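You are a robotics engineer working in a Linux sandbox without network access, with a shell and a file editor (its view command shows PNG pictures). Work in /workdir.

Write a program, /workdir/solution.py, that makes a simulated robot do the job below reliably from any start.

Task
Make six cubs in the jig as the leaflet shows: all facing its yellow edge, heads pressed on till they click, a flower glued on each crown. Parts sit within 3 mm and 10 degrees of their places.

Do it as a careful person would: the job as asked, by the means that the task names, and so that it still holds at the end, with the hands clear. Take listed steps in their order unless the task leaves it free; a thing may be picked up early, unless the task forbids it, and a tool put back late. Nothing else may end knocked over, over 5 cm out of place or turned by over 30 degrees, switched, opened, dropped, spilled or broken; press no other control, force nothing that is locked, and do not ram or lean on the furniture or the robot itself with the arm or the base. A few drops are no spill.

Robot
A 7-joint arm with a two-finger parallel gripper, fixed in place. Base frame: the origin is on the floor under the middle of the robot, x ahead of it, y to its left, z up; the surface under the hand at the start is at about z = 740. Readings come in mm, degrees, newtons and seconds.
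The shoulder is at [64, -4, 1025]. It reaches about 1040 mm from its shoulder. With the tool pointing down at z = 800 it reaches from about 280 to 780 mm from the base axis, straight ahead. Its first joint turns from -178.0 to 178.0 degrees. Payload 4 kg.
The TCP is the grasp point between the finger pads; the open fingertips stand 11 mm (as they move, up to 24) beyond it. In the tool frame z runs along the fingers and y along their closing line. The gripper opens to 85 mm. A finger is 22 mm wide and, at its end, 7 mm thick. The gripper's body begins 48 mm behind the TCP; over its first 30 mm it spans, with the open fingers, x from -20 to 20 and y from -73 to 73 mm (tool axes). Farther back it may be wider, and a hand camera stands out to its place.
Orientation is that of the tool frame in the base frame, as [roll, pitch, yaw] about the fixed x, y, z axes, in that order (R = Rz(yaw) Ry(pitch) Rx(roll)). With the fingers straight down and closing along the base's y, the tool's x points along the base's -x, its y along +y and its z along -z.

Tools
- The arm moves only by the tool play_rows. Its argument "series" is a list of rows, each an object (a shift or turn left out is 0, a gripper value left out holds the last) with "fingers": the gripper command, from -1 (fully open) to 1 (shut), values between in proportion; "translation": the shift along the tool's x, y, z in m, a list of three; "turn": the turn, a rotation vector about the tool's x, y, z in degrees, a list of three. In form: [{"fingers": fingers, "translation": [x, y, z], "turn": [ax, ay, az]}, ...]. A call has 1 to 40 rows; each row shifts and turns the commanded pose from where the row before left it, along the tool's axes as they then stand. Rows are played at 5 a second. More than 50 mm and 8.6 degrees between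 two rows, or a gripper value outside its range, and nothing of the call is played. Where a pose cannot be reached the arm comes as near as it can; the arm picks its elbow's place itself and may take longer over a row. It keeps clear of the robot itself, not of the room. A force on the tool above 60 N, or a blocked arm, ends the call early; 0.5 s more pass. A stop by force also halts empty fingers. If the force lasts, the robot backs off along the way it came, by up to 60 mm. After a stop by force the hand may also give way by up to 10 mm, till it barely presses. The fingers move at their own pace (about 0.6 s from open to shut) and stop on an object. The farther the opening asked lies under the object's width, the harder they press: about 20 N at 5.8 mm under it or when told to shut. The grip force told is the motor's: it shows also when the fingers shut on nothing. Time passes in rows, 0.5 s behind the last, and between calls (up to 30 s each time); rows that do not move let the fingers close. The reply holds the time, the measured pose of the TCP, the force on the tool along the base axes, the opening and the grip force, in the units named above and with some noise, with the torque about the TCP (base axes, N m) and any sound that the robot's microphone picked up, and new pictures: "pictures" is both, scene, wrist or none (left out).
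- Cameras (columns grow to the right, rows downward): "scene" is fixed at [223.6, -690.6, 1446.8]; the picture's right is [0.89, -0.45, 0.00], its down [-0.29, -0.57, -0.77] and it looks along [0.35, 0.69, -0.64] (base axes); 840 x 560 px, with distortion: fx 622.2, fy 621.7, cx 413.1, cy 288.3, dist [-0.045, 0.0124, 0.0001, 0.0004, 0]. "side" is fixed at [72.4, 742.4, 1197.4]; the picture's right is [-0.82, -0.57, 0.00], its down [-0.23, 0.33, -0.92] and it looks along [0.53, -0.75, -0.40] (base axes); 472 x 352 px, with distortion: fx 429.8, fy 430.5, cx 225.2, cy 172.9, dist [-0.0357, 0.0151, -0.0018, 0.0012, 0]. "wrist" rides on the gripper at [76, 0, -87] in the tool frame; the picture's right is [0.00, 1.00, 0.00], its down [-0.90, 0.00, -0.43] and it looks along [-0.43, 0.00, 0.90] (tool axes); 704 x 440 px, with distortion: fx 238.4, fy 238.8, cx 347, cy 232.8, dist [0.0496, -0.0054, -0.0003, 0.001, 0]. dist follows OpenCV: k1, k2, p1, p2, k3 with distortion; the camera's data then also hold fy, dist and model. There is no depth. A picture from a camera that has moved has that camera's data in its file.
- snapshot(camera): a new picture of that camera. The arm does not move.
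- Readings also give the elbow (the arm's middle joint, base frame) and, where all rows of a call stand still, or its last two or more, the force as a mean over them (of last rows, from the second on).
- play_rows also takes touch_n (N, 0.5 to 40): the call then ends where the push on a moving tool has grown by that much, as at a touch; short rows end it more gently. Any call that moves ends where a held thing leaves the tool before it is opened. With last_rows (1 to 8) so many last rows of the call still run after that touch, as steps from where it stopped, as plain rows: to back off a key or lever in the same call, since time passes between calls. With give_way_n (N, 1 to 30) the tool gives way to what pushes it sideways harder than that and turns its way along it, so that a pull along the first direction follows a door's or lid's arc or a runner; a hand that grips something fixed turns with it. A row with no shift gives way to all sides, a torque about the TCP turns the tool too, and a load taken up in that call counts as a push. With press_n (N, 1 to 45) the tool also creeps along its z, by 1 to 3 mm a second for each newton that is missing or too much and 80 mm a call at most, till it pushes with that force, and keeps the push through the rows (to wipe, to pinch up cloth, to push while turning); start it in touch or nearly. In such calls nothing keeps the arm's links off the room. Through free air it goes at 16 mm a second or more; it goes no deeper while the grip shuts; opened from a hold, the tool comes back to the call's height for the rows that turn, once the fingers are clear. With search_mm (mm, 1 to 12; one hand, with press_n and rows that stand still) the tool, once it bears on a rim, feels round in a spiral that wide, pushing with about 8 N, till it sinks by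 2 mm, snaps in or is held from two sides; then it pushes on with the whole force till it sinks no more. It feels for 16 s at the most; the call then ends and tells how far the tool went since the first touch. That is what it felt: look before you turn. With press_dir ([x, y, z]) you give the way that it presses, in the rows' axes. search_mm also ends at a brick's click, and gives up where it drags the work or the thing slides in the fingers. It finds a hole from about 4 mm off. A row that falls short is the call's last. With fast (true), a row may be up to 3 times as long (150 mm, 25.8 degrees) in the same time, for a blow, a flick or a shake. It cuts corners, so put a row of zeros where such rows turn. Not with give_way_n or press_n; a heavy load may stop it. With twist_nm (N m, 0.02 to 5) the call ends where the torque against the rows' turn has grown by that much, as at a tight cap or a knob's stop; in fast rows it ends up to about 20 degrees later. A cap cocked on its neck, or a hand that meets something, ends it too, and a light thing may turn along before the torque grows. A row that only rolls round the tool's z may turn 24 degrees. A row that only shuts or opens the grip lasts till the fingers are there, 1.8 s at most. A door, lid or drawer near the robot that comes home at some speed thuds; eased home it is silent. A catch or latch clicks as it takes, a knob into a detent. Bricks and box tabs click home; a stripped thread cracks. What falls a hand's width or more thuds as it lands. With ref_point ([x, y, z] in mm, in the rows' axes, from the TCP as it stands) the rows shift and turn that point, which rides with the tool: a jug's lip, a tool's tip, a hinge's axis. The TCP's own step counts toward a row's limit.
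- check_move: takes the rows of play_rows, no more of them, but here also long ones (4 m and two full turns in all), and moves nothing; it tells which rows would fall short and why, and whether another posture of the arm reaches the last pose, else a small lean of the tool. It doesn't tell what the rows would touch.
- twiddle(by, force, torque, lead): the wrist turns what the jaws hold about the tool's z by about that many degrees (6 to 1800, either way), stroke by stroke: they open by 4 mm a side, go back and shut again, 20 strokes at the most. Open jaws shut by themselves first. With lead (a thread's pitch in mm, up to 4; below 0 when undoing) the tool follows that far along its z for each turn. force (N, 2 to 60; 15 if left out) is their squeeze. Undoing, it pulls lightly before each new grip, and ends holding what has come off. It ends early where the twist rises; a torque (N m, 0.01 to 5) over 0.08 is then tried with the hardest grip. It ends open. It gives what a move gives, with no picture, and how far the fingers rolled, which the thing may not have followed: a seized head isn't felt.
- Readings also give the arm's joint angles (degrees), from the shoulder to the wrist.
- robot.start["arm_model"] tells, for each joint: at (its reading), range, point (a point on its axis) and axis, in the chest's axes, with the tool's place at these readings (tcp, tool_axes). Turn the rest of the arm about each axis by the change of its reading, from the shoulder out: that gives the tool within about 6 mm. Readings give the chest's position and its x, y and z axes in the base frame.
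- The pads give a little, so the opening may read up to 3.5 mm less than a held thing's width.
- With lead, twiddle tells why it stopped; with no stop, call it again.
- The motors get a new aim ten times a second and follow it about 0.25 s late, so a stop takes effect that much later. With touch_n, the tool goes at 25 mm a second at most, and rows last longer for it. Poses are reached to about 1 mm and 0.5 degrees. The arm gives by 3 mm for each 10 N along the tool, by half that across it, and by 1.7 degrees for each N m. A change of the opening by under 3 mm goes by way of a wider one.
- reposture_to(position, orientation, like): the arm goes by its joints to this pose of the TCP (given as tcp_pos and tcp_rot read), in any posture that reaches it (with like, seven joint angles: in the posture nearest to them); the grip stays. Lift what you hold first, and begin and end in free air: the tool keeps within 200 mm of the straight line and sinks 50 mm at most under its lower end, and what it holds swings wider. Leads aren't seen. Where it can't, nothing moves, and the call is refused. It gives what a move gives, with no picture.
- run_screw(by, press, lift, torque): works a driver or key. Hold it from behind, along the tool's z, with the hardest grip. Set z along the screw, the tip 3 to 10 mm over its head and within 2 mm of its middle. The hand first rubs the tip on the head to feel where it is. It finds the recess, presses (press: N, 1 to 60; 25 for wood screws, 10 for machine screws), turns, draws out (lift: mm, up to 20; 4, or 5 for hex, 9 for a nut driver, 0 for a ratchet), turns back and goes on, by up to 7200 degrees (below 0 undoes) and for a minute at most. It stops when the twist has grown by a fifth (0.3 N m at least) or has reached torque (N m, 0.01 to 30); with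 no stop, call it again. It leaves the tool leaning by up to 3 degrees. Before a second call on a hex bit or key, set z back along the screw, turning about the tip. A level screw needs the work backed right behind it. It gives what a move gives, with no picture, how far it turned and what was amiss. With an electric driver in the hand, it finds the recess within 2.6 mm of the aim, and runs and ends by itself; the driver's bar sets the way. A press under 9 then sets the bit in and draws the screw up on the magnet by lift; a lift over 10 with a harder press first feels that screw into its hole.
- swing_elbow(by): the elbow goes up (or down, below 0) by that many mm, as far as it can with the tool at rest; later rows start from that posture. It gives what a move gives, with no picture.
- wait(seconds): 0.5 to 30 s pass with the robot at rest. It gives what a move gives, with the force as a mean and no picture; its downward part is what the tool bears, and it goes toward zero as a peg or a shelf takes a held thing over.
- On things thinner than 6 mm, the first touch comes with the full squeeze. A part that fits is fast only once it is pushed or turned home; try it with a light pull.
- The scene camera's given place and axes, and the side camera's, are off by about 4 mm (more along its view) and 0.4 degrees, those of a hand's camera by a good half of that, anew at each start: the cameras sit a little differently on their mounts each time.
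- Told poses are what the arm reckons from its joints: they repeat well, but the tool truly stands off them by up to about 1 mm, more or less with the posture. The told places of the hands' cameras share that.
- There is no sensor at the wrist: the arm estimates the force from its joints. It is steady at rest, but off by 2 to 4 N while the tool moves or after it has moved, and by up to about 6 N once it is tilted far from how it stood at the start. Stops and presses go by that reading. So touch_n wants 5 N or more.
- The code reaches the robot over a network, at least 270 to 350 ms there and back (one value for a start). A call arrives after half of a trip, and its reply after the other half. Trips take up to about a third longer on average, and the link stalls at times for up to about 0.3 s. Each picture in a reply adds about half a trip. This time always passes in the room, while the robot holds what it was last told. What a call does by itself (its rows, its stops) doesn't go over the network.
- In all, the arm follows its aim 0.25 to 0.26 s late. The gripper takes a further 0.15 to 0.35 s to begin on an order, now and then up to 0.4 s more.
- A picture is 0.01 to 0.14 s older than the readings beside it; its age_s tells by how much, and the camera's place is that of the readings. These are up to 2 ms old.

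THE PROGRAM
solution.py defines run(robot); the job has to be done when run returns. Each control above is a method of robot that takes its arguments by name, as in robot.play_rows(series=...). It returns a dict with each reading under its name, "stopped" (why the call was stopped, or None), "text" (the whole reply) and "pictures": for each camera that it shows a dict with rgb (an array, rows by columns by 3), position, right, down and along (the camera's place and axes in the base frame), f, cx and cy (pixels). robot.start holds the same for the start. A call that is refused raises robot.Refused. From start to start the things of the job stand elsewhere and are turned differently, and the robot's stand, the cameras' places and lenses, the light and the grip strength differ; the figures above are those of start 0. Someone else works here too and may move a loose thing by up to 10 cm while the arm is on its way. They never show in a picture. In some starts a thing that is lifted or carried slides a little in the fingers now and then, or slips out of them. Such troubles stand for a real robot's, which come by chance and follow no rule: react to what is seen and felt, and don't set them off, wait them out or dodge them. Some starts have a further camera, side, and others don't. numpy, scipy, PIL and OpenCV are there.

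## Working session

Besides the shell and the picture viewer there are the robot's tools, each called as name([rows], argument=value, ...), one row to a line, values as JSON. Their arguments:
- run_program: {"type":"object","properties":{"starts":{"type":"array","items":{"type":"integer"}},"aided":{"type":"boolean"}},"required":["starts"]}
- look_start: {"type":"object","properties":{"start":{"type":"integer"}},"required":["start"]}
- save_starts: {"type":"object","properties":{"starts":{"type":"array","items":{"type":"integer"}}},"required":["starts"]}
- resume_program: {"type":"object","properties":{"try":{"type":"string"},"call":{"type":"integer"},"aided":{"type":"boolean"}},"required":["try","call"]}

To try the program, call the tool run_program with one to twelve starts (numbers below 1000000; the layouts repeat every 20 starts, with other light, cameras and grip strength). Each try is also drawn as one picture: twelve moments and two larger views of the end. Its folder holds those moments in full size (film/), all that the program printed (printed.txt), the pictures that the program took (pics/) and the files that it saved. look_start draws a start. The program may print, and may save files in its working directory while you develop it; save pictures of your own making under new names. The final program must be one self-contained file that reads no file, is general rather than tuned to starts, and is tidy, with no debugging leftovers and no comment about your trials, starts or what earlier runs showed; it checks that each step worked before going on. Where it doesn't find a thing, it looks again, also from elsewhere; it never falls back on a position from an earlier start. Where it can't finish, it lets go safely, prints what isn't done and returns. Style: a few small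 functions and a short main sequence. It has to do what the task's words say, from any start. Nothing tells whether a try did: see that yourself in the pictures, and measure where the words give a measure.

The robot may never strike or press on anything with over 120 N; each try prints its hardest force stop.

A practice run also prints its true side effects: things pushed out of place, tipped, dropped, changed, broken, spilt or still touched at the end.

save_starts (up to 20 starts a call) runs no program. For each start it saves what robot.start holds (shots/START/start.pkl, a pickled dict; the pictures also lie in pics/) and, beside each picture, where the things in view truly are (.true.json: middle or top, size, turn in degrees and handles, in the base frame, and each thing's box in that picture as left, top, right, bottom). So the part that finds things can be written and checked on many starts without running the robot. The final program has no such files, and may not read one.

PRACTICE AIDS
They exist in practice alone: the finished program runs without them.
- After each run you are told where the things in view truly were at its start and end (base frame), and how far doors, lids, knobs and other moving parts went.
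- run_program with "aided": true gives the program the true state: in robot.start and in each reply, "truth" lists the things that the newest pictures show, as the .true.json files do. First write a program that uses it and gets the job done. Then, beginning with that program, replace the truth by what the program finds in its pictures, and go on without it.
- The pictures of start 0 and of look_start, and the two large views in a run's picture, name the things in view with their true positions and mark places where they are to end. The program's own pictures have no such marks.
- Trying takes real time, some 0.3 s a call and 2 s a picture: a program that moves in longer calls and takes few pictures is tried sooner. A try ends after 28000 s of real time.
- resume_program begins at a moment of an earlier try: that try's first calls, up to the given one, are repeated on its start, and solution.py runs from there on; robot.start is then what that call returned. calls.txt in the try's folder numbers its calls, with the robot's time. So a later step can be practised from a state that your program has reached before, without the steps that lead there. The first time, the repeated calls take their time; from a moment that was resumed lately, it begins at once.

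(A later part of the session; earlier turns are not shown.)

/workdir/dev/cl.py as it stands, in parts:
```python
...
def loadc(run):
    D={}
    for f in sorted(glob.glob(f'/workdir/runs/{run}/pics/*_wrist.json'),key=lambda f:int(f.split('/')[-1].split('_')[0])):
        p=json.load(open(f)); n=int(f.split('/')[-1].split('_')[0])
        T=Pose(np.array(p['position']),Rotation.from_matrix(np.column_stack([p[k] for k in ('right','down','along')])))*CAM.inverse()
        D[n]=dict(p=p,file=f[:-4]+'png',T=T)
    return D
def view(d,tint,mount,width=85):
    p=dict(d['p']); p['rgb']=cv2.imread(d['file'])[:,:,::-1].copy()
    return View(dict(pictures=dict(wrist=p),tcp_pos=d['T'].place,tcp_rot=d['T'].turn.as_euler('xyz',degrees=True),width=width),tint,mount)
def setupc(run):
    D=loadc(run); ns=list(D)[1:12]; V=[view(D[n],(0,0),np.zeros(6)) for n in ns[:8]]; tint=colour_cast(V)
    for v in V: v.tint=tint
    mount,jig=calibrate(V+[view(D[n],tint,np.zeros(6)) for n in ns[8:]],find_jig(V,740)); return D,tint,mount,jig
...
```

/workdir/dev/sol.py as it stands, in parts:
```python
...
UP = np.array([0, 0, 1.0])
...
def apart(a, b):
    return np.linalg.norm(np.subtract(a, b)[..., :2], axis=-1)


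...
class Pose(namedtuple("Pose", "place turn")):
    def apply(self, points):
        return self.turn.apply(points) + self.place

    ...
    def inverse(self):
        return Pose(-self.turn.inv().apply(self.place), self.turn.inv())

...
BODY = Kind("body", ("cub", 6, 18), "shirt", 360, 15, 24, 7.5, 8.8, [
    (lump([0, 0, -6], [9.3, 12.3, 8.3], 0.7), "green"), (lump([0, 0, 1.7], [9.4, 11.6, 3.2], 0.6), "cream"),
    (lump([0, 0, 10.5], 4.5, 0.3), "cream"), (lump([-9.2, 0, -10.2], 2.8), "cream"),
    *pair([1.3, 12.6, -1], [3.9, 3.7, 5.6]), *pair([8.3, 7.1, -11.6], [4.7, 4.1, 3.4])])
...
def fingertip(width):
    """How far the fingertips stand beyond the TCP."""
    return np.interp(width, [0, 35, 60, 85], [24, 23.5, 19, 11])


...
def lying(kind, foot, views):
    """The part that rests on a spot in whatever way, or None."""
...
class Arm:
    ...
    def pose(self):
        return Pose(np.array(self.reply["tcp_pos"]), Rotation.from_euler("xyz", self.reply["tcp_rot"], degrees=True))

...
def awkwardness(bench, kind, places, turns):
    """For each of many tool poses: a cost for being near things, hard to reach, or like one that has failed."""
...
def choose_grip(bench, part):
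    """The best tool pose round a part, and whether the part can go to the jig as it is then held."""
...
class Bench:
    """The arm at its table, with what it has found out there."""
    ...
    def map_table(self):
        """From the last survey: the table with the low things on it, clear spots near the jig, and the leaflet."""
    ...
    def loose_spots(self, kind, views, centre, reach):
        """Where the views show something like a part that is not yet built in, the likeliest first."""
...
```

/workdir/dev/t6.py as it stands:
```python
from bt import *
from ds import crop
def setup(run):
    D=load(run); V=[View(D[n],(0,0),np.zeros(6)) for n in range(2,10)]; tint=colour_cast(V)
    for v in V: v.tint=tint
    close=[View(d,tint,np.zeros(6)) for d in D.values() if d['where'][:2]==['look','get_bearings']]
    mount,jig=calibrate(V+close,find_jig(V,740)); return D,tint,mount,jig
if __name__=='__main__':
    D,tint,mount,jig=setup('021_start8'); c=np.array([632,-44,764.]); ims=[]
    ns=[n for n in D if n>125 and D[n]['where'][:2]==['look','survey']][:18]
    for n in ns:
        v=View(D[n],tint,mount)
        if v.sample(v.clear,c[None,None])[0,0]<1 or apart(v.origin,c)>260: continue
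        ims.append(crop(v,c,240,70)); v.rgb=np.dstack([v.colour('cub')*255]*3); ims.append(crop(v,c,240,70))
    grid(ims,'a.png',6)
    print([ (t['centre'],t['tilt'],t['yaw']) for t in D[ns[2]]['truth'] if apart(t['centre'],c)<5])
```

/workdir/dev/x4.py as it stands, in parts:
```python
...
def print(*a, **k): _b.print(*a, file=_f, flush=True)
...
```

run_program(starts=[212,213,214,215,216,217,218,219,220,221,222,223])

```text
start 212: the program ran to its end; ended at 1335 s after 474 calls; force stops 0; side effects: none; picture: runs/040_start212/film.png
truly, at the start (base frame, mm): large cub body middle [594.0, 130.0, 759.0], turned -63.0 degrees; large flower middle [737.0, 39.0, 744.0], turned -100.0 degrees; large cub body middle [617.0, 290.0, 755.0], turned 170.0 degrees; large flower middle [782.0, -106.0, 744.0], turned -40.0 degrees; large cub body middle [477.0, 32.0, 755.0], turned 98.0 degrees; large flower middle [792.0, 185.0, 744.0], turned 86.0 degrees; large cub body middle [437.0, -43.0, 755.0], turned -96.0 degrees; large flower middle [384.0, -309.0, 744.0], turned -53.0 degrees; large cub body middle [759.0, 104.0, 755.0], turned -11.0 degrees; large flower middle [788.0, -59.0, 744.0], turned 74.0 degrees; large cub body middle [473.0, 127.0, 755.0], turned -63.0 degrees; large flower middle [790.0, -222.0, 744.0], turned 59.0 degrees; large cub head middle [412.0, -428.0, 754.0], turned -19.0 degrees; large cub head middle [750.0, -418.0, 754.0], turned 20.0 degrees; large cub head middle [673.0, -541.0, 754.0], turned 7.0 degrees; large cub head middle [451.0, -263.0, 754.0], turned 80.0 degrees
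truly, at the end (base frame, mm): large cub body middle [605.0, -173.0, 769.0], turned -90.0 degrees; large flower middle [606.0, -110.0, 809.0], turned -163.0 degrees; large cub body middle [543.0, -110.0, 769.0], turned -90.0 degrees; large flower middle [606.0, -48.0, 809.0], turned -91.0 degrees; large cub body middle [605.0, -110.0, 769.0], turned -88.0 degrees; large flower middle [545.0, -110.0, 809.0], turned 125.0 degrees; large cub body middle [543.0, -47.0, 769.0], turned -90.0 degrees; large flower middle [606.0, -175.0, 809.0], turned -19.0 degrees; large cub body middle [543.0, -174.0, 769.0], turned -89.0 degrees; large flower middle [544.0, -47.0, 809.0], turned 126.0 degrees; large cub body middle [605.0, -47.0, 769.0], turned -90.0 degrees; large flower middle [544.0, -174.0, 809.0], turned -162.0 degrees; large cub head middle [542.0, -47.0, 791.0], turned -91.0 degrees; large cub head middle [604.0, -173.0, 791.0], turned -91.0 degrees; large cub head middle [605.0, -110.0, 791.0], turned -88.0 degrees; large cub head middle [542.0, -110.0, 791.0], turned -90.0 degrees

start 213: the program ran to its end; ended at 1477 s after 499 calls; force stops 0; side effects: none; picture: runs/040_start213/film.png
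truly, at the start (base frame, mm): large cub body middle [830.0, 411.0, 755.0], turned 161.0 degrees; large flower middle [454.0, 264.0, 744.0], turned -71.0 degrees; large cub body middle [628.0, 274.0, 755.0], turned 34.0 degrees; large flower middle [694.0, 79.0, 748.0], turned -130.0 degrees; large cub body middle [501.0, 375.0, 755.0], turned 103.0 degrees; large flower middle [741.0, 344.0, 744.0], turned -130.0 degrees; large cub body middle [606.0, 537.0, 755.0], turned 150.0 degrees; large flower middle [700.0, 153.0, 748.0], turned 124.0 degrees; large cub body middle [467.0, 425.0, 755.0], turned 100.0 degrees; large flower middle [779.0, 78.0, 744.0], turned 114.0 degrees; large cub body middle [557.0, 447.0, 759.0], turned 31.0 degrees; large flower middle [784.0, 305.0, 744.0], turned -95.0 degrees; large cub head middle [739.0, -255.0, 754.0], turned 72.0 degrees; large cub head middle [453.0, -273.0, 754.0], turned 178.0 degrees; large cub head middle [604.0, -171.0, 758.0], turned 174.0 degrees; large cub head middle [455.0, -27.0, 754.0], turned -147.0 degrees
truly, at the end (base frame, mm): large cub body middle [543.0, 205.0, 769.0], turned -90.0 degrees; large flower middle [544.0, 75.0, 809.0], turned -90.0 degrees; large cub body middle [606.0, 76.0, 769.0], turned -91.0 degrees; large flower middle [604.0, 141.0, 809.0], turned -161.0 degrees; large cub body middle [543.0, 139.0, 769.0], turned -91.0 degrees; large flower middle [606.0, 76.0, 809.0], turned 126.0 degrees; large cub body middle [606.0, 140.0, 769.0], turned -90.0 degrees; large flower middle [543.0, 139.0, 809.0], turned 126.0 degrees; large cub body middle [606.0, 204.0, 769.0], turned -91.0 degrees; large flower middle [544.0, 204.0, 809.0], turned -162.0 degrees; large cub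 body middle [543.0, 77.0, 769.0], turned -90.0 degrees; large flower middle [606.0, 204.0, 809.0], turned -162.0 degrees; large cub head middle [543.0, 77.0, 791.0], turned -90.0 degrees; large cub head middle [605.0, 76.0, 791.0], turned -90.0 degrees; large cub head middle [605.0, 204.0, 791.0], turned -91.0 degrees; large cub head middle [542.0, 139.0, 791.0], turned -91.0 degrees

start 214: the program ran to its end; ended at 1297 s after 452 calls; force stops 0; side effects: none; picture: runs/040_start214/film.png
truly, at the start (base frame, mm): large cub body middle [747.0, 183.0, 755.0], turned 0.0 degrees; large flower middle [395.0, 122.0, 744.0], turned 114.0 degrees; large cub body middle [391.0, -64.0, 755.0], turned -45.0 degrees; large flower middle [698.0, -74.0, 748.0], turned 92.0 degrees; large cub body middle [651.0, 297.0, 755.0], turned -11.0 degrees; large flower middle [480.0, 95.0, 744.0], turned 164.0 degrees; large cub body middle [580.0, 281.0, 755.0], turned -134.0 degrees; large flower middle [656.0, -143.0, 744.0], turned 159.0 degrees; large cub body middle [743.0, 63.0, 755.0], turned -153.0 degrees; large flower middle [465.0, -103.0, 744.0], turned -126.0 degrees; large cub body middle [574.0, 79.0, 759.0], turned 96.0 degrees; large flower middle [765.0, -263.0, 744.0], turned 159.0 degrees; large cub head middle [419.0, -413.0, 754.0], turned 30.0 degrees; large cub head middle [616.0, -286.0, 758.0], turned -67.0 degrees; large cub head middle [807.0, -460.0, 754.0], turned -161.0 degrees; large cub head middle [476.0, -230.0, 754.0], turned -128.0 degrees
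truly, at the end (base frame, mm): large cub body middle [543.0, -110.0, 769.0], turned -90.0 degrees; large flower middle [605.0, -110.0, 809.0], turned 125.0 degrees; large cub body middle [606.0, -175.0, 769.0], turned -90.0 degrees; large flower middle [606.0, -47.0, 809.0], turned 124.0 degrees; large cub body middle [605.0, -46.0, 769.0], turned -89.0 degrees; large flower middle [544.0, -175.0, 809.0], turned 126.0 degrees; large cub body middle [543.0, -175.0, 769.0], turned -90.0 degrees; large flower middle [607.0, -174.0, 809.0], turned 126.0 degrees; large cub body middle [543.0, -45.0, 769.0], turned -90.0 degrees; large flower middle [544.0, -110.0, 809.0], turned -90.0 degrees; large cub body middle [605.0, -110.0, 769.0], turned -91.0 degrees; large flower middle [544.0, -46.0, 809.0], turned -91.0 degrees; large cub head middle [542.0, -110.0, 791.0], turned -90.0 degrees; large cub head middle [604.0, -46.0, 791.0], turned -89.0 degrees; large cub head middle [542.0, -175.0, 791.0], turned -90.0 degrees; large cub head middle [542.0, -45.0, 791.0], turned -90.0 degrees

start 215: the program ran to its end; ended at 1279 s after 462 calls; force stops 0; side effects: none; picture: runs/040_start215/film.png
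truly, at the start (base frame, mm): large cub body middle [777.0, 366.0, 755.0], turned -10.0 degrees; large flower middle [396.0, 368.0, 744.0], turned -137.0 degrees; large cub body middle [515.0, 518.0, 755.0], turned -24.0 degrees; large flower middle [647.0, -17.0, 744.0], turned -122.0 degrees; large cub body middle [501.0, 454.0, 755.0], turned -2.0 degrees; large flower middle [400.0, 85.0, 744.0], turned -61.0 degrees; large cub body middle [760.0, 287.0, 755.0], turned -70.0 degrees; large flower middle [738.0, 121.0, 748.0], turned 15.0 degrees; large cub body middle [422.0, 239.0, 755.0], turned -90.0 degrees; large flower middle [390.0, -130.0, 744.0], turned -57.0 degrees; large cub body middle [570.0, 344.0, 759.0], turned 103.0 degrees; large flower middle [788.0, 232.0, 744.0], turned -151.0 degrees; large cub head middle [551.0, -168.0, 758.0], turned 17.0 degrees; large cub head middle [610.0, -214.0, 758.0], turned 85.0 degrees; large cub head middle [749.0, -199.0, 754.0], turned -8.0 degrees; large cub head middle [656.0, -155.0, 758.0], turned -173.0 degrees
truly, at the end (base frame, mm): large cub body middle [605.0, 154.0, 769.0], turned -90.0 degrees; large flower middle [606.0, 89.0, 809.0], turned -162.0 degrees; large cub body middle [543.0, 25.0, 769.0], turned -90.0 degrees; large flower middle [544.0, 153.0, 809.0], turned -89.0 degrees; large cub body middle [544.0, 89.0, 769.0], turned -90.0 degrees; large flower middle [545.0, 90.0, 809.0], turned -90.0 degrees; large cub body middle [543.0, 154.0, 769.0], turned -89.0 degrees; large flower middle [606.0, 26.0, 809.0], turned -18.0 degrees; large cub body middle [605.0, 89.0, 769.0], turned -89.0 degrees; large flower middle [544.0, 26.0, 809.0], turned -18.0 degrees; large cub body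 middle [605.0, 25.0, 769.0], turned -90.0 degrees; large flower middle [606.0, 155.0, 809.0], turned -88.0 degrees; large cub head middle [604.0, 89.0, 791.0], turned -89.0 degrees; large cub head middle [604.0, 154.0, 791.0], turned -90.0 degrees; large cub head middle [543.0, 25.0, 791.0], turned -90.0 degrees; large cub head middle [605.0, 25.0, 791.0], turned -89.0 degrees

start 216: the program ran to its end; ended at 1540 s after 538 calls; force stops 0; side effects: none; picture: runs/040_start216/film.png
truly, at the start (base frame, mm): large cub body middle [662.0, 370.0, 759.0], turned -14.0 degrees; large flower middle [655.0, 219.0, 744.0], turned 117.0 degrees; large cub body middle [585.0, 492.0, 755.0], turned -25.0 degrees; large flower middle [612.0, 223.0, 744.0], turned -27.0 degrees; large cub body middle [664.0, 287.0, 759.0], turned -51.0 degrees; large flower middle [451.0, 170.0, 744.0], turned 4.0 degrees; large cub body middle [763.0, 447.0, 755.0], turned -146.0 degrees; large flower middle [399.0, 144.0, 744.0], turned -113.0 degrees; large cub body middle [433.0, 292.0, 755.0], turned 62.0 degrees; large flower middle [781.0, 79.0, 744.0], turned 62.0 degrees; large cub body middle [409.0, 487.0, 755.0], turned -60.0 degrees; large flower middle [699.0, 64.0, 748.0], turned 161.0 degrees; large cub head middle [664.0, -366.0, 754.0], turned 23.0 degrees; large cub head middle [424.0, -5.0, 754.0], turned -162.0 degrees; large cub head middle [499.0, -168.0, 754.0], turned 19.0 degrees; large cub head middle [569.0, -172.0, 758.0], turned 115.0 degrees
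truly, at the end (base frame, mm): large cub body middle [605.0, 89.0, 769.0], turned -90.0 degrees; large flower middle [544.0, 155.0, 809.0], turned 125.0 degrees; large cub body middle [605.0, 26.0, 769.0], turned -90.0 degrees; large flower middle [545.0, 90.0, 809.0], turned -90.0 degrees; large cub body middle [543.0, 154.0, 769.0], turned -91.0 degrees; large flower middle [544.0, 26.0, 809.0], turned -19.0 degrees; large cub body middle [543.0, 27.0, 769.0], turned -90.0 degrees; large flower middle [606.0, 25.0, 809.0], turned -163.0 degrees; large cub body middle [543.0, 90.0, 769.0], turned -90.0 degrees; large flower middle [606.0, 153.0, 809.0], turned -17.0 degrees; large cub body middle [605.0, 153.0, 769.0], turned -90.0 degrees; large flower middle [606.0, 89.0, 809.0], turned -162.0 degrees; large cub head middle [605.0, 89.0, 791.0], turned -90.0 degrees; large cub head middle [542.0, 154.0, 791.0], turned -90.0 degrees; large cub head middle [604.0, 26.0, 791.0], turned -90.0 degrees; large cub head middle [543.0, 90.0, 791.0], turned -90.0 degrees

start 217: the program ran to its end; ended at 1309 s after 472 calls; force stops 0; side effects: none; picture: runs/040_start217/film.png
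truly, at the start (base frame, mm): large cub body middle [648.0, 274.0, 759.0], turned -98.0 degrees; large flower middle [812.0, 261.0, 744.0], turned -34.0 degrees; large cub body middle [400.0, 316.0, 755.0], turned 70.0 degrees; large flower middle [654.0, -11.0, 744.0], turned 43.0 degrees; large cub body middle [584.0, 120.0, 755.0], turned -20.0 degrees; large flower middle [768.0, -174.0, 744.0], turned -155.0 degrees; large cub body middle [792.0, 72.0, 755.0], turned -179.0 degrees; large flower middle [672.0, 110.0, 744.0], turned 128.0 degrees; large cub body middle [580.0, 408.0, 755.0], turned -156.0 degrees; large flower middle [766.0, 134.0, 744.0], turned -140.0 degrees; large cub body middle [581.0, 190.0, 759.0], turned 111.0 degrees; large flower middle [744.0, -334.0, 744.0], turned -136.0 degrees; large cub head middle [363.0, -90.0, 754.0], turned 168.0 degrees; large cub head middle [638.0, -409.0, 754.0], turned -111.0 degrees; large cub head middle [456.0, -433.0, 754.0], turned -92.0 degrees; large cub head middle [671.0, -223.0, 758.0], turned -126.0 degrees
truly, at the end (base frame, mm): large cub body middle [605.0, -11.0, 769.0], turned -90.0 degrees; large flower middle [606.0, -74.0, 809.0], turned -90.0 degrees; large cub body middle [605.0, 54.0, 769.0], turned -89.0 degrees; large flower middle [605.0, 53.0, 809.0], turned -18.0 degrees; large cub body middle [544.0, -74.0, 769.0], turned -90.0 degrees; large flower middle [606.0, -10.0, 809.0], turned -17.0 degrees; large cub body middle [543.0, 54.0, 769.0], turned -88.0 degrees; large flower middle [544.0, 53.0, 809.0], turned 126.0 degrees; large cub body middle [543.0, -9.0, 769.0], turned -90.0 degrees; large flower middle [544.0, -74.0, 809.0], turned -162.0 degrees; large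 cub body middle [605.0, -75.0, 769.0], turned -90.0 degrees; large flower middle [544.0, -10.0, 809.0], turned 125.0 degrees; large cub head middle [604.0, -11.0, 791.0], turned -90.0 degrees; large cub head middle [605.0, 54.0, 791.0], turned -89.0 degrees; large cub head middle [543.0, -9.0, 791.0], turned -90.0 degrees; large cub head middle [604.0, -75.0, 791.0], turned -89.0 degrees

start 218: the program ran to its end; ended at 1375 s after 478 calls; force stops 0; side effects: none; picture: runs/040_start218/film.png
truly, at the start (base frame, mm): large cub body middle [464.0, 120.0, 755.0], turned -161.0 degrees; large flower middle [794.0, 145.0, 744.0], turned -80.0 degrees; large cub body middle [463.0, 367.0, 755.0], turned 12.0 degrees; large flower middle [761.0, 218.0, 744.0], turned 1.0 degrees; large cub body middle [630.0, 308.0, 759.0], turned 39.0 degrees; large flower middle [715.0, 93.0, 748.0], turned 4.0 degrees; large cub body middle [710.0, 256.0, 755.0], turned -84.0 degrees; large flower middle [453.0, -18.0, 744.0], turned 130.0 degrees; large cub body middle [565.0, 127.0, 755.0], turned -27.0 degrees; large flower middle [728.0, 177.0, 744.0], turned 78.0 degrees; large cub body middle [666.0, 399.0, 755.0], turned 173.0 degrees; large flower middle [774.0, -349.0, 744.0], turned 91.0 degrees; large cub head middle [643.0, -429.0, 754.0], turned -147.0 degrees; large cub head middle [421.0, -234.0, 754.0], turned 137.0 degrees; large cub head middle [652.0, -210.0, 758.0], turned 37.0 degrees; large cub head middle [408.0, -130.0, 754.0], turned -160.0 degrees
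truly, at the end (base frame, mm): large cub body middle [543.0, -74.0, 769.0], turned -92.0 degrees; large flower middle [544.0, 55.0, 809.0], turned -17.0 degrees; large cub body middle [605.0, -74.0, 769.0], turned -90.0 degrees; large flower middle [606.0, -74.0, 809.0], turned -91.0 degrees; large cub body middle [605.0, -10.0, 769.0], turned -90.0 degrees; large flower middle [544.0, -11.0, 809.0], turned -162.0 degrees; large cub body middle [605.0, 53.0, 769.0], turned -90.0 degrees; large flower middle [606.0, -9.0, 809.0], turned 126.0 degrees; large cub body middle [543.0, 55.0, 769.0], turned -90.0 degrees; large flower middle [545.0, -74.0, 809.0], turned 54.0 degrees; large cub body middle [543.0, -11.0, 769.0], turned -91.0 degrees; large flower middle [606.0, 55.0, 809.0], turned -17.0 degrees; large cub head middle [604.0, -74.0, 791.0], turned -90.0 degrees; large cub head middle [605.0, -10.0, 791.0], turned -90.0 degrees; large cub head middle [542.0, -10.0, 791.0], turned -93.0 degrees; large cub head middle [604.0, 53.0, 791.0], turned -90.0 degrees

start 219: the program ran to its end; ended at 829 s after 215 calls; force stops 0; side effects: none; picture: runs/040_start219/film.png
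truly, at the start (base frame, mm): large cub body middle [369.0, 279.0, 755.0], turned -163.0 degrees; large flower middle [652.0, 250.0, 744.0], turned -107.0 degrees; large cub body middle [668.0, 354.0, 759.0], turned -33.0 degrees; large flower middle [648.0, 199.0, 744.0], turned 127.0 degrees; large cub body middle [441.0, 524.0, 755.0], turned -35.0 degrees; large flower middle [735.0, 222.0, 748.0], turned 14.0 degrees; large cub body middle [557.0, 341.0, 759.0], turned -156.0 degrees; large flower middle [654.0, 94.0, 744.0], turned 76.0 degrees; large cub body middle [363.0, 345.0, 755.0], turned -127.0 degrees; large flower middle [737.0, 330.0, 744.0], turned -31.0 degrees; large cub body middle [814.0, 386.0, 755.0], turned -11.0 degrees; large flower middle [785.0, 238.0, 744.0], turned -68.0 degrees; large cub head middle [525.0, -296.0, 754.0], turned 132.0 degrees; large cub head middle [375.0, -22.0, 754.0], turned 12.0 degrees; large cub head middle [563.0, -138.0, 758.0], turned -84.0 degrees; large cub head middle [593.0, -55.0, 758.0], turned 120.0 degrees
truly, at the end (base frame, mm): large cub body middle [605.0, 75.0, 769.0], turned -91.0 degrees; large flower middle [652.0, 250.0, 744.0], turned -107.0 degrees; large cub body middle [606.0, 140.0, 769.0], turned -90.0 degrees; large flower middle [648.0, 199.0, 744.0], turned 127.0 degrees; large cub body middle [543.0, 140.0, 769.0], turned -89.0 degrees; large flower middle [732.0, 225.0, 748.0], turned 4.0 degrees; large cub body middle [544.0, 205.0, 769.0], turned -90.0 degrees; large flower middle [646.0, 109.0, 744.0], turned 88.0 degrees; large cub body middle [544.0, 76.0, 769.0], turned -90.0 degrees; large flower middle [737.0, 330.0, 744.0], turned -31.0 degrees; large cub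 body middle [905.0, 396.0, 751.0], turned 159.0 degrees; large flower middle [785.0, 238.0, 744.0], turned -68.0 degrees; large cub head middle [525.0, -296.0, 754.0], turned 132.0 degrees; large cub head middle [375.0, -22.0, 754.0], turned 12.0 degrees; large cub head middle [563.0, -138.0, 758.0], turned -84.0 degrees; large cub head middle [593.0, -55.0, 758.0], turned 120.0 degrees
Stopped: a place is out of the arm's reach. Not done: body 6, head 1, head 2, head 3, head 4, head 5, head 6, flower 1, flower 2, flower 3, flower 4, flower 5, flower 6

start 220: the program ran to its end; ended at 1345 s after 479 calls; force stops 0; side effects: none; picture: runs/040_start220/film.png
truly, at the start (base frame, mm): large cub body middle [703.0, 250.0, 759.0], turned -179.0 degrees; large flower middle [729.0, -33.0, 748.0], turned 48.0 degrees; large cub body middle [806.0, 329.0, 755.0], turned 12.0 degrees; large flower middle [789.0, 209.0, 744.0], turned -137.0 degrees; large cub body middle [547.0, 348.0, 755.0], turned -67.0 degrees; large flower middle [839.0, 104.0, 744.0], turned 167.0 degrees; large cub body middle [530.0, 422.0, 755.0], turned -16.0 degrees; large flower middle [448.0, 151.0, 744.0], turned -120.0 degrees; large cub body middle [610.0, 178.0, 755.0], turned 19.0 degrees; large flower middle [785.0, 273.0, 744.0], turned 130.0 degrees; large cub body middle [514.0, 92.0, 755.0], turned -94.0 degrees; large flower middle [417.0, -120.0, 744.0], turned 51.0 degrees; large cub head middle [493.0, -100.0, 754.0], turned -122.0 degrees; large cub head middle [645.0, -414.0, 754.0], turned -38.0 degrees; large cub head middle [710.0, -146.0, 758.0], turned 49.0 degrees; large cub head middle [620.0, -189.0, 758.0], turned 56.0 degrees
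truly, at the end (base frame, mm): large cub body middle [655.0, -24.0, 769.0], turned -89.0 degrees; large flower middle [656.0, 104.0, 809.0], turned 53.0 degrees; large cub body middle [656.0, 40.0, 769.0], turned -90.0 degrees; large flower middle [594.0, 104.0, 809.0], turned 126.0 degrees; large cub body middle [593.0, 104.0, 769.0], turned -90.0 degrees; large flower middle [593.0, 40.0, 809.0], turned 53.0 degrees; large cub body middle [593.0, 40.0, 769.0], turned -92.0 degrees; large flower middle [656.0, -24.0, 809.0], turned -163.0 degrees; large cub body middle [594.0, -24.0, 769.0], turned -90.0 degrees; large flower middle [656.0, 40.0, 809.0], turned -162.0 degrees; large cub body middle [655.0, 104.0, 769.0], turned -89.0 degrees; large flower middle [595.0, -24.0, 809.0], turned 54.0 degrees; large cub head middle [655.0, 40.0, 791.0], turned -90.0 degrees; large cub head middle [593.0, -24.0, 791.0], turned -90.0 degrees; large cub head middle [593.0, 40.0, 791.0], turned -90.0 degrees; large cub head middle [654.0, 104.0, 791.0], turned -89.0 degrees

start 221: the program ran to its end; ended at 1443 s after 502 calls; force stops 0; side effects: none; picture: runs/040_start221/film.png
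truly, at the start (base frame, mm): large cub body middle [807.0, 148.0, 755.0], turned 54.0 degrees; large flower middle [714.0, -148.0, 748.0], turned -82.0 degrees; large cub body middle [719.0, 60.0, 755.0], turned 48.0 degrees; large cub body middle [664.0, 294.0, 755.0], turned 42.0 degrees; large flower middle [734.0, 118.0, 744.0], turned -62.0 degrees; large cub body middle [484.0, 56.0, 755.0], turned -142.0 degrees; large flower middle [786.0, 50.0, 744.0], turned 10.0 degrees; large cub body middle [547.0, 200.0, 759.0], turned 178.0 degrees; large flower middle [646.0, -120.0, 744.0], turned 14.0 degrees; large cub body middle [438.0, 122.0, 755.0], turned 51.0 degrees; large flower middle [791.0, -115.0, 744.0], turned -170.0 degrees; large cub head middle [388.0, -427.0, 754.0], turned 51.0 degrees; large cub head middle [781.0, -482.0, 754.0], turned 47.0 degrees; large cub head middle [517.0, -564.0, 754.0], turned -94.0 degrees; large cub head middle [548.0, -432.0, 758.0], turned 106.0 degrees; large cub head middle [649.0, -412.0, 758.0], turned -160.0 degrees
truly, at the end (base frame, mm): large cub body middle [542.0, -111.0, 769.0], turned -90.0 degrees; large flower middle [544.0, -110.0, 809.0], turned -90.0 degrees; large cub body middle [605.0, -46.0, 769.0], turned -91.0 degrees; large flower middle [607.0, -46.0, 809.0], turned -163.0 degrees; large cub body middle [605.0, -173.0, 769.0], turned -90.0 degrees; large flower middle [607.0, -173.0, 809.0], turned -91.0 degrees; large cub body middle [605.0, -109.0, 769.0], turned -90.0 degrees; large flower middle [544.0, -46.0, 809.0], turned -18.0 degrees; large cub body middle [543.0, -46.0, 769.0], turned -90.0 degrees; large flower middle [545.0, -174.0, 809.0], turned -17.0 degrees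; large cub body middle [544.0, -175.0, 769.0], turned -89.0 degrees; large flower middle [606.0, -110.0, 809.0], turned -89.0 degrees; large cub head middle [605.0, -173.0, 791.0], turned -89.0 degrees; large cub head middle [543.0, -175.0, 791.0], turned -90.0 degrees; large cub head middle [605.0, -46.0, 791.0], turned -90.0 degrees; large cub head middle [604.0, -109.0, 791.0], turned -90.0 degrees

start 222: the program ran to its end; ended at 1390 s after 498 calls; force stops 0; side effects: none; picture: runs/040_start222/film.png
truly, at the start (base frame, mm): large cub body middle [716.0, 315.0, 755.0], turned -99.0 degrees; large flower middle [646.0, -29.0, 744.0], turned -81.0 degrees; large cub body middle [487.0, 239.0, 755.0], turned 114.0 degrees; large flower middle [648.0, -84.0, 744.0], turned 145.0 degrees; large cub body middle [604.0, 301.0, 759.0], turned -126.0 degrees; large flower middle [417.0, 7.0, 744.0], turned 56.0 degrees; large cub body middle [433.0, 270.0, 755.0], turned -42.0 degrees; large flower middle [694.0, 29.0, 748.0], turned 90.0 degrees; large cub body middle [481.0, 137.0, 755.0], turned 139.0 degrees; large flower middle [783.0, 58.0, 744.0], turned -175.0 degrees; large cub body middle [725.0, 158.0, 755.0], turned 179.0 degrees; large flower middle [485.0, -90.0, 744.0], turned -51.0 degrees; large cub head middle [420.0, -151.0, 754.0], turned -169.0 degrees; large cub head middle [471.0, -280.0, 754.0], turned -43.0 degrees; large cub head middle [491.0, -460.0, 754.0], turned 0.0 degrees; large cub head middle [608.0, -235.0, 758.0], turned 103.0 degrees
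truly, at the end (base frame, mm): large cub body middle [605.0, 55.0, 769.0], turned -90.0 degrees; large flower middle [607.0, -10.0, 809.0], turned -19.0 degrees; large cub body middle [543.0, 54.0, 769.0], turned -91.0 degrees; large flower middle [544.0, -74.0, 809.0], turned 126.0 degrees; large cub body middle [605.0, -10.0, 769.0], turned -90.0 degrees; large flower middle [544.0, -10.0, 809.0], turned 55.0 degrees; large cub body middle [605.0, -75.0, 769.0], turned -90.0 degrees; large flower middle [543.0, 55.0, 809.0], turned 125.0 degrees; large cub body middle [543.0, -73.0, 769.0], turned -90.0 degrees; large flower middle [607.0, 54.0, 809.0], turned 124.0 degrees; large cub body middle [543.0, -11.0, 769.0], turned -90.0 degrees; large flower middle [606.0, -74.0, 809.0], turned -19.0 degrees; large cub head middle [605.0, -75.0, 791.0], turned -90.0 degrees; large cub head middle [542.0, -73.0, 791.0], turned -90.0 degrees; large cub head middle [604.0, -10.0, 791.0], turned -90.0 degrees; large cub head middle [543.0, -11.0, 791.0], turned -89.0 degrees

start 223: the program ran to its end; ended at 1253 s after 456 calls; force stops 0; side effects: none; picture: runs/040_start223/film.png
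truly, at the start (base frame, mm): large cub body middle [549.0, 292.0, 759.0], turned -32.0 degrees; large flower middle [738.0, 225.0, 744.0], turned -31.0 degrees; large cub body middle [763.0, 294.0, 755.0], turned -112.0 degrees; large flower middle [651.0, 66.0, 744.0], turned -132.0 degrees; large cub body middle [386.0, 416.0, 755.0], turned 164.0 degrees; large flower middle [448.0, -46.0, 744.0], turned -158.0 degrees; large cub body middle [652.0, 302.0, 759.0], turned 3.0 degrees; large flower middle [550.0, 164.0, 744.0], turned -160.0 degrees; large cub body middle [591.0, 445.0, 755.0], turned -118.0 degrees; large flower middle [363.0, 96.0, 744.0], turned -27.0 degrees; large cub body middle [662.0, 367.0, 759.0], turned -86.0 degrees; large flower middle [417.0, -5.0, 744.0], turned 102.0 degrees; large cub head middle [620.0, -227.0, 758.0], turned 68.0 degrees; large cub head middle [405.0, -254.0, 754.0], turned 83.0 degrees; large cub head middle [608.0, -377.0, 754.0], turned 9.0 degrees; large cub head middle [669.0, -292.0, 758.0], turned 164.0 degrees
truly, at the end (base frame, mm): large cub body middle [543.0, 41.0, 769.0], turned -90.0 degrees; large flower middle [606.0, 40.0, 809.0], turned -18.0 degrees; large cub body middle [605.0, 39.0, 769.0], turned -90.0 degrees; large flower middle [545.0, 40.0, 809.0], turned -162.0 degrees; large cub body middle [543.0, 104.0, 769.0], turned -90.0 degrees; large flower middle [606.0, 104.0, 809.0], turned -162.0 degrees; large cub body middle [606.0, -24.0, 769.0], turned -89.0 degrees; large flower middle [544.0, 104.0, 809.0], turned 125.0 degrees; large cub body middle [543.0, -24.0, 769.0], turned -90.0 degrees; large flower middle [544.0, -24.0, 809.0], turned -19.0 degrees; large cub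 body middle [605.0, 104.0, 769.0], turned -90.0 degrees; large flower middle [606.0, -24.0, 809.0], turned 125.0 degrees; large cub head middle [542.0, 41.0, 791.0], turned -91.0 degrees; large cub head middle [543.0, -24.0, 791.0], turned -89.0 degrees; large cub head middle [543.0, 104.0, 791.0], turned -90.0 degrees; large cub head middle [604.0, 104.0, 791.0], turned -90.0 degrees
```

```bash
cd /workdir/dev; cat cl.py | head -50; python cl.py 040_start219 0 215 | cut -c1-150
```

```text
from t6 import *
import json,glob
CAM=Pose(np.array([76,0,-87.]),Rotation.from_matrix(np.array([[0,1,0],[-0.9034,0,-0.4288],[-0.4288,0,0.9034]]).T))
def loadc(run):
    D={}
    for f in sorted(glob.glob(f'/workdir/runs/{run}/pics/*_wrist.json'),key=lambda f:int(f.split('/')[-1].split('_')[0])):
        p=json.load(open(f)); n=int(f.split('/')[-1].split('_')[0])
        T=Pose(np.array(p['position']),Rotation.from_matrix(np.column_stack([p[k] for k in ('right','down','along')])))*CAM.inverse()
        D[n]=dict(p=p,file=f[:-4]+'png',T=T)
    return D
def view(d,tint,mount,width=85):
    p=dict(d['p']); p['rgb']=cv2.imread(d['file'])[:,:,::-1].copy()
    return View(dict(pictures=dict(wrist=p),tcp_pos=d['T'].place,tcp_rot=d['T'].turn.as_euler('xyz',degrees=True),width=width),tint,mount)
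def setupc(run):
    D=loadc(run); ns=list(D)[1:12]; V=[view(D[n],(0,0),np.zeros(6)) for n in ns[:8]]; tint=colour_cast(V)
    for v in V: v.tint=tint
    mount,jig=calibrate(V+[view(D[n],tint,np.zeros(6)) for n in ns[8:]],find_jig(V,740)); return D,tint,mount,jig
if __name__=='__main__':
    D=loadc(sys.argv[1]); a,b=int(sys.argv[2]),int(sys.argv[3])
    for n,d in list(D.items())[a:b]: print(n,d['T'].place.round(),round(d['T'].yaw),round(180-d['T'].lean),end=' | ')
0 [235. 395. 993.] -180 0 | 3 [ 429. -421. 1000.] 0 0 | 4 [ 430. -141. 1000.] 0 0 | 6 [ 430.  139. 1000.] 0 0 | 7 [ 429.  419. 1000.] 0 0 | 9 [ 620.  
```

View /workdir/runs/040_start219/film.png

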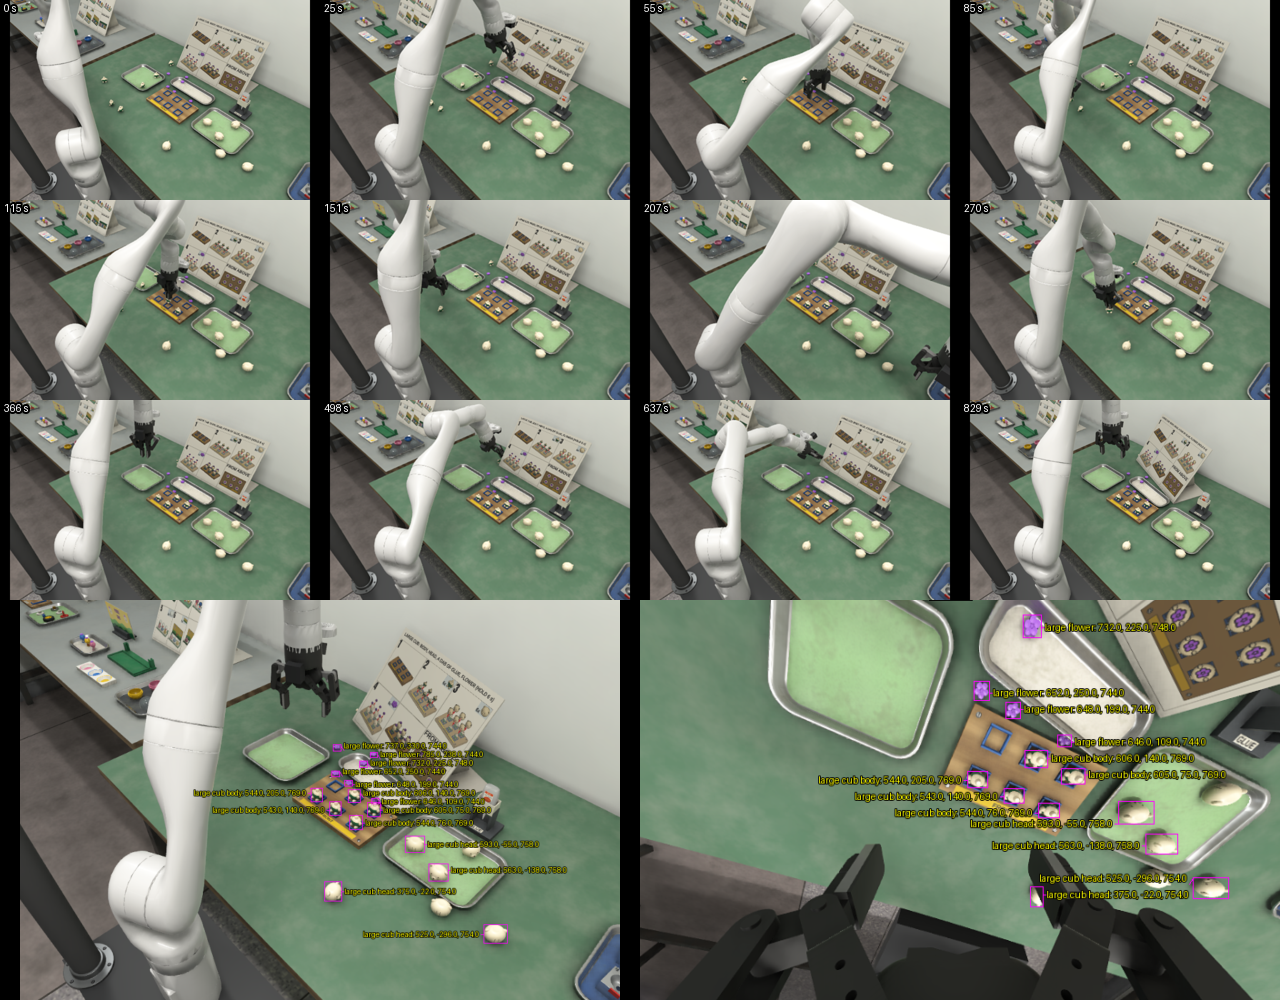

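```bash
cd /workdir/dev; python cl.py 040_start219 28 215 | sed 's/\. / /g; s/\.\]/]/g; s/  */ /g' | fold -w 220; echo; ls ../runs/040_start219; sed -n '60,215p' ../runs/040_start219/calls.txt | awk '{printf "%s:%d%s ", $1,$2, ($4=="play_rows"?"":"("substr($4,1,3)")")}' | fold -w 220
```

```text
81 [608 74 844] 109 0 | 82 [786 371 898] 25 25 | 83 [787 372 838] 25 30 | 95 [ 379 -451 1000] 0 0 | 97 [ 379 -226 1001] 0 0 | 98 [ 380 -1 1000] 0 0 | 99 [ 380 224 1000] 0 0 | 100 [ 380 449 1000] 0 0 | 102 [ 640 448 1000]
 0 28 | 103 [ 640 224 1000] 0 28 | 104 [ 640 -1 1000] 0 28 | 105 [ 639 -226 1000] 0 28 | 107 [ 639 -451 1000] 0 28 | 108 [ 613 -111 972] -10 10 | 109 [615 325 911] 28 10 | 111 [662 349 844] 28 8 | 120 [424 137 828] 18 8 
| 121 [371 121 911] 18 10 | 122 [429 139 843] 19 0 | 128 [607 139 827] -30 0 | 133 [607 139 842] -30 0 | 134 [795 355 898] 24 25 | 135 [779 364 834] 4 30 | 136 [804 326 834] 64 30 | 137 [761 390 818] -20 60 | 148 [792 35
4 899] 24 25 | 149 [833 357 897] 23 30 | 150 [808 360 835] 3 30 | 151 [821 332 835] 43 30 | 152 [802 374 810] -17 52 | 161 [835 348 896] 23 30 | 162 [811 361 835] 3 30 | 164 [822 332 834] 43 30 | 165 [790 385 818] -18 52
 | 175 [845 358 895] 23 35 | 176 [814 359 834] 3 30 | 178 [826 330 834] 43 30 | 179 [791 387 808] -20 60 | 190 [ 429 -421 1000] 0 0 | 191 [ 429 -141 1000] 0 0 | 193 [ 430 139 1000] 0 0 | 194 [ 431 419 1000] 0 0 | 195 [ 6
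20 419 1000] 0 20 | 196 [ 620 139 1000] 0 20 | 197 [ 619 -141 999] 0 20 | 198 [ 619 -421 999] 0 20 | 199 [ 613 -114 971] -11 10 | 200 [789 317 894] 22 40 | 202 [851 341 834] 22 30 | 203 [851 341 835] 22 30 | 204 [837 361
 811] -10 52 | 213 [891 351 894] 22 40 | 214 [855 359 835] 23 30 | 215 [855 358 835] 23 30 | 216 [829 390 810] -11 60 | 225 [783 330 895] 23 40 | 226 [855 361 836] 23 30 | 227 [855 361 836] 23 30 | 228 [840 362 814] 11 4
5 | 237 [784 326 895] 23 40 | 238 [851 376 930] 24 31 | 244 [785 326 895] 23 40 | 245 [851 376 930] 24 31 | 252 [784 326 895] 23 40 | 253 [776 346 894] 24 40 | 254 [850 377 930] 24 32 | 
calls.txt
film
film.png
pics
printed.txt
solution.py
60:176 61:181 62:183 63:185 64:188 65:190 66:191(wai) 67:193 68:195 69:198 70:201(rep) 71:207 72:210 73:213 74:217 75:220 76:223 77:226 78:229 79:232 80:236 81:239 82:254 83:258 84:260 85:262 86:264 87:266 88:269 89:273 
90:275 91:276 92:279 93:285 94:287 95:289 96:291 97:292 98:296 99:297 100:299 101:300 102:302 103:306 104:311 105:315 106:346 107:348 108:350 109:352 110:353(wai) 111:355 112:358 113:360 114:365(rep) 115:369 116:373 117:
377 118:381 119:410 120:411 121:413 122:414(wai) 123:416 124:418 125:421 126:426(rep) 127:429 128:434 129:438 130:468 131:471 132:473 133:475 134:477(wai) 135:479 136:481 137:484 138:488(rep) 139:493 140:497 141:501 142:
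532 143:534 144:537 145:539 146:541 147:542(wai) 148:544 149:546 150:549 151:554(rep) 152:559 153:563 154:566 155:569 156:572 157:576 158:579 159:582 160:586 161:601 162:606 163:608 164:637 165:639 166:640 167:642(wai) 1
68:644 169:647 170:649 171:654(rep) 172:658 173:663 174:664 175:694 176:696 177:697 178:699(wai) 179:700 180:702 181:705 182:710(rep) 183:714 184:720 185:722 186:752 187:753 188:754 189:756(wai) 190:758 191:760 192:763 1
93:768(rep) 194:771 195:776 196:778(wai) 197:779 198:781 199:784 200:787(rep) 201:790 202:795 203:797(wai) 204:798 205:800 206:803 207:807(rep) 208:810 209:813 210:818 211:819(wai) 212:820 213:822 214:825 215:829(rep) 
```

```bash
cd /workdir/dev; python - <<'E'
from cl import *
D=loadc('040_start219'); ims=[]
for n in (82,83,102,134,135,136,137,149,152,165,179,195,200,204,216,228):
    im=cv2.imread(D[n]['file']); im=cv2.resize(im,(470,294),interpolation=cv2.INTER_AREA); cv2.putText(im,str(n),(3,18),0,.7,(0,0,255),2); ims.append(im)
cv2.imwrite('a.png',np.vstack([np.hstack(ims[i:i+4]) for i in range(0,16,4)]))
E
sed -n '28,60p' ../runs/040_start219/calls.txt | awk '{printf "%s:%d%s ", $1,$2, ($4=="play_rows"?"":"("substr($4,1,3)")")}'; ls ../runs/040_start219/pics | head -5
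```

```text
28:103 29:105 30:107 31:109 32:110 33:114 34:116 35:118 36:119 37:121 38:124 39:130 40:132 41:134 42:136 43:137 44:141 45:142 46:144 47:145 48:147 49:151 50:155 51:156 52:159 53:160 54:162 55:166 56:167 57:169 58:170 59:172 60:176 000_scene.json
000_scene.png
000_side.json
000_side.png
000_wrist.json
```

View /workdir/dev/a.png

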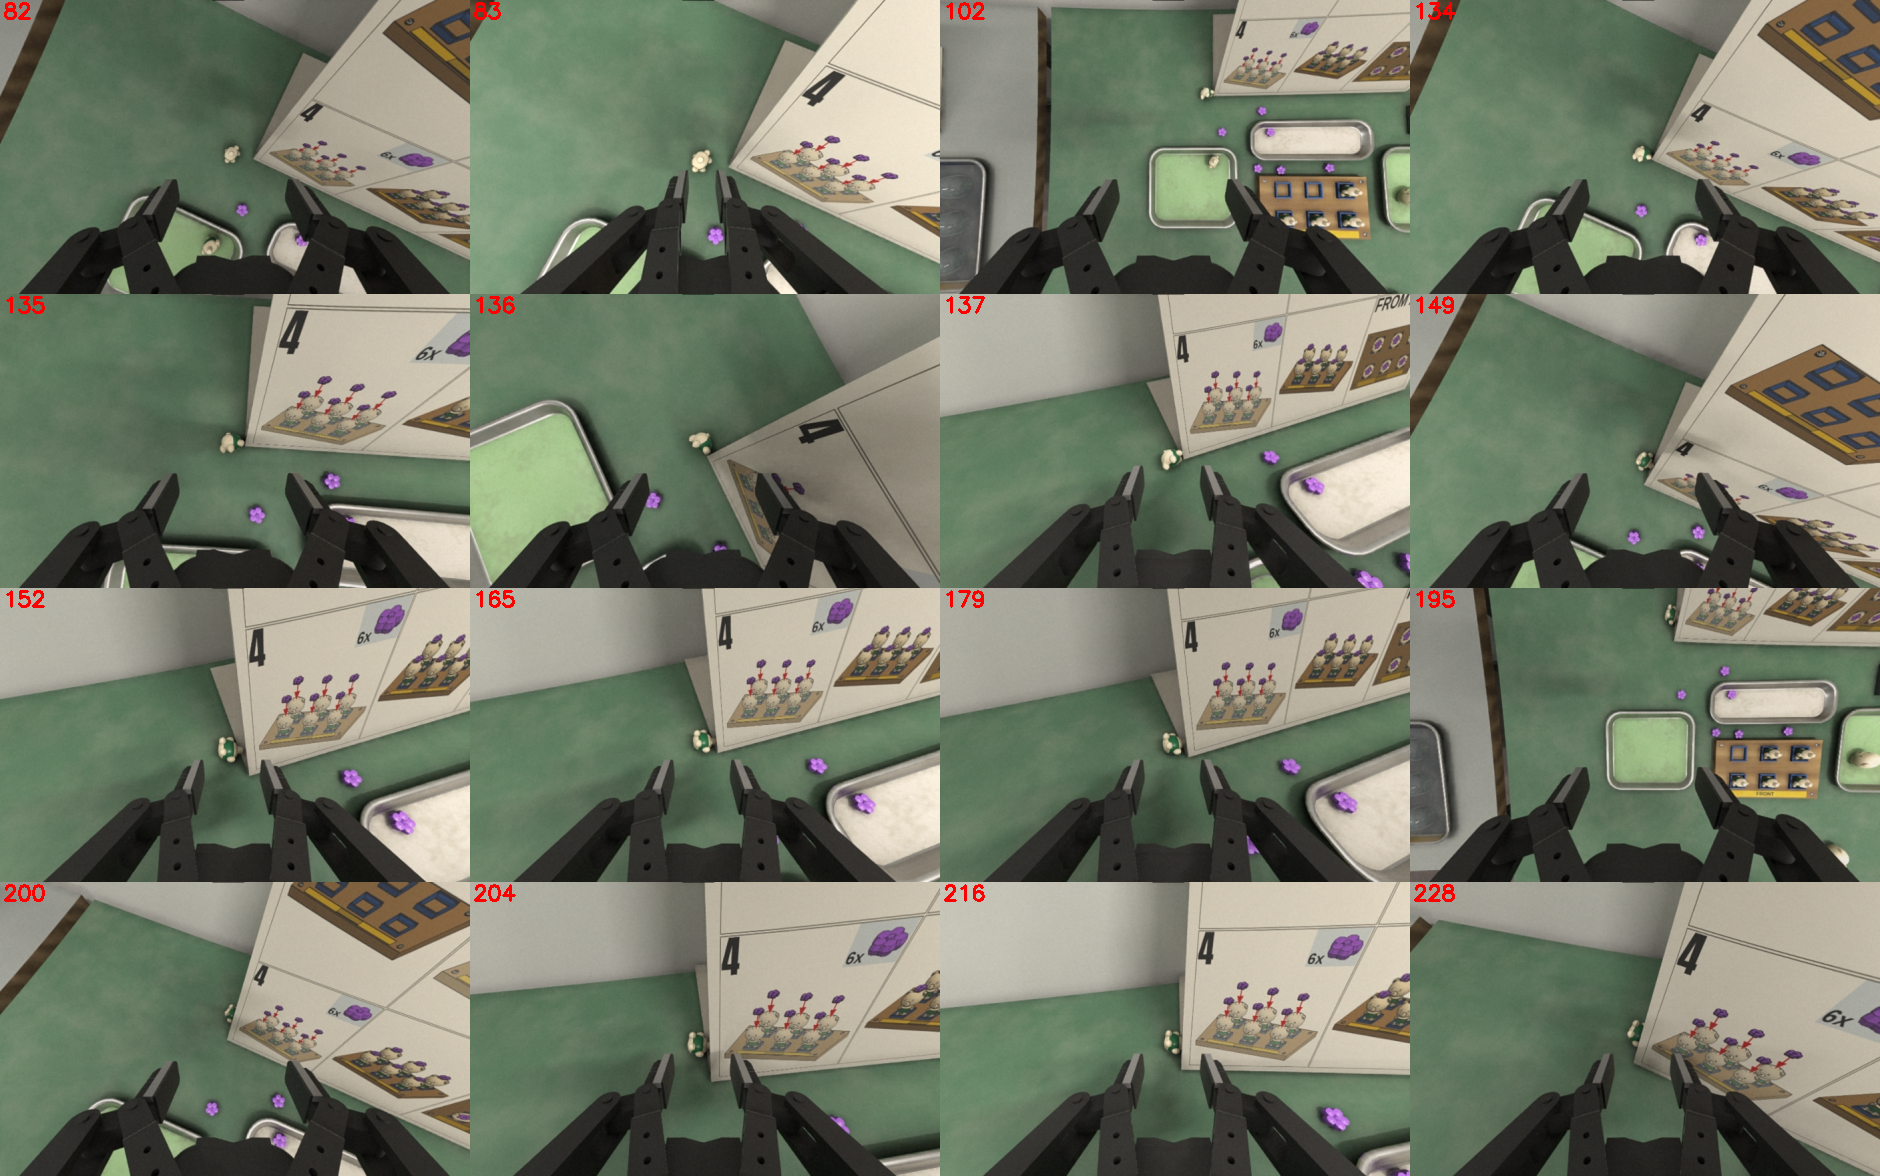

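```bash
cd /workdir/dev; head -12 t6.py; cat > r1.py <<'E'
from cl import *
import sol
D,tint,mount,jig=setupc('040_start219')
class R: start=dict(tcp_pos=[400,0,1000],tcp_rot=[180,0,0])
b=Bench(R); b.tint,b.mount,b.jig=tint,mount,jig
b.views=[view(D[n],tint,mount) for n in (95,97,98,99,100,102,103,104,105,107)]; b.map_table()
L=b.leaflet; print('leaflet',L.min(0),L.max(0)); F=L[abs(L[:,2]-740)<1]; print(F[F[:,1]>330])
out=[]
for ns in ((134,135,136),(149,150,151),(161,162,164)):
    V=[view(D[n],tint,mount) for n in ns]; near=b.loose_spots(BODY,V[:1],np.array([830,380,755.]),150); print(near)
    spot=min(near,key=lambda s:apart(s,[830,380,0])); part=lying(BODY,spot-15*UP,V); print(part.pose.place,part.pose.turn.apply(UP),part.share); out.append(part)
    hand,d=choose_grip(b,part); print(hand.place,hand.yaw,180-hand.lean,'part in tool',hand.inverse().apply(part.pose.place),'tips',fingertip(17), 'aw',awkwardness(b,part.kind,hand.place[None],Rotation.concatenate([hand.turn])))
pickle.dump((b.leaflet,b.low.data,b.jig,b.clearings,out),open('/tmp/r1.pkl','wb'))
E
python r1.py
```

```text
from bt import *
from ds import crop
def setup(run):
    D=load(run); V=[View(D[n],(0,0),np.zeros(6)) for n in range(2,10)]; tint=colour_cast(V)
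    for v in V: v.tint=tint
    close=[View(d,tint,np.zeros(6)) for d in D.values() if d['where'][:2]==['look','get_bearings']]
    mount,jig=calibrate(V+close,find_jig(V,740)); return D,tint,mount,jig
if __name__=='__main__':
    D,tint,mount,jig=setup('021_start8'); c=np.array([632,-44,764.]); ims=[]
    ns=[n for n in D if n>125 and D[n]['where'][:2]==['look','survey']][:18]
    for n in ns:
        v=View(D[n],tint,mount)
leaflet [828. -68. 740.] [1031.2  348.   996. ]
[[916. 332. 740.]
 [916. 336. 740.]
 [916. 340. 740.]
 [916. 344. 740.]
 [916. 348. 740.]]
[array([824., 368., 757.])]
[822.2 368.  760.6] [-0.4 -0.1  0.9] 0.27068225600868523
[805.8 374.1 775. ] -20.403515153326197 59.999999999999986 part in tool [-3.7  0.  22.4] tips 23.757142857142856 aw [0.3]
[array([856., 364., 757.])]
[855.8 358.3 749.7] [-0.2 -0.9 -0.2] 0.4092933973920803
[839.5 364.7 764.1] -21.353316340176832 59.999999999999986 part in tool [-3.7  0.  22.4] tips 23.757142857142856 aw [0.3]
[array([856., 364., 757.])]
[857.5 358.6 748.2] [-0.2 -1.  -0.2] 0.37255596334117275
[837.1 366.  764.5] -19.77299319712218 52.0 part in tool [ 0.5 -0.  27.1] tips 23.757142857142856 aw [0.3]
```

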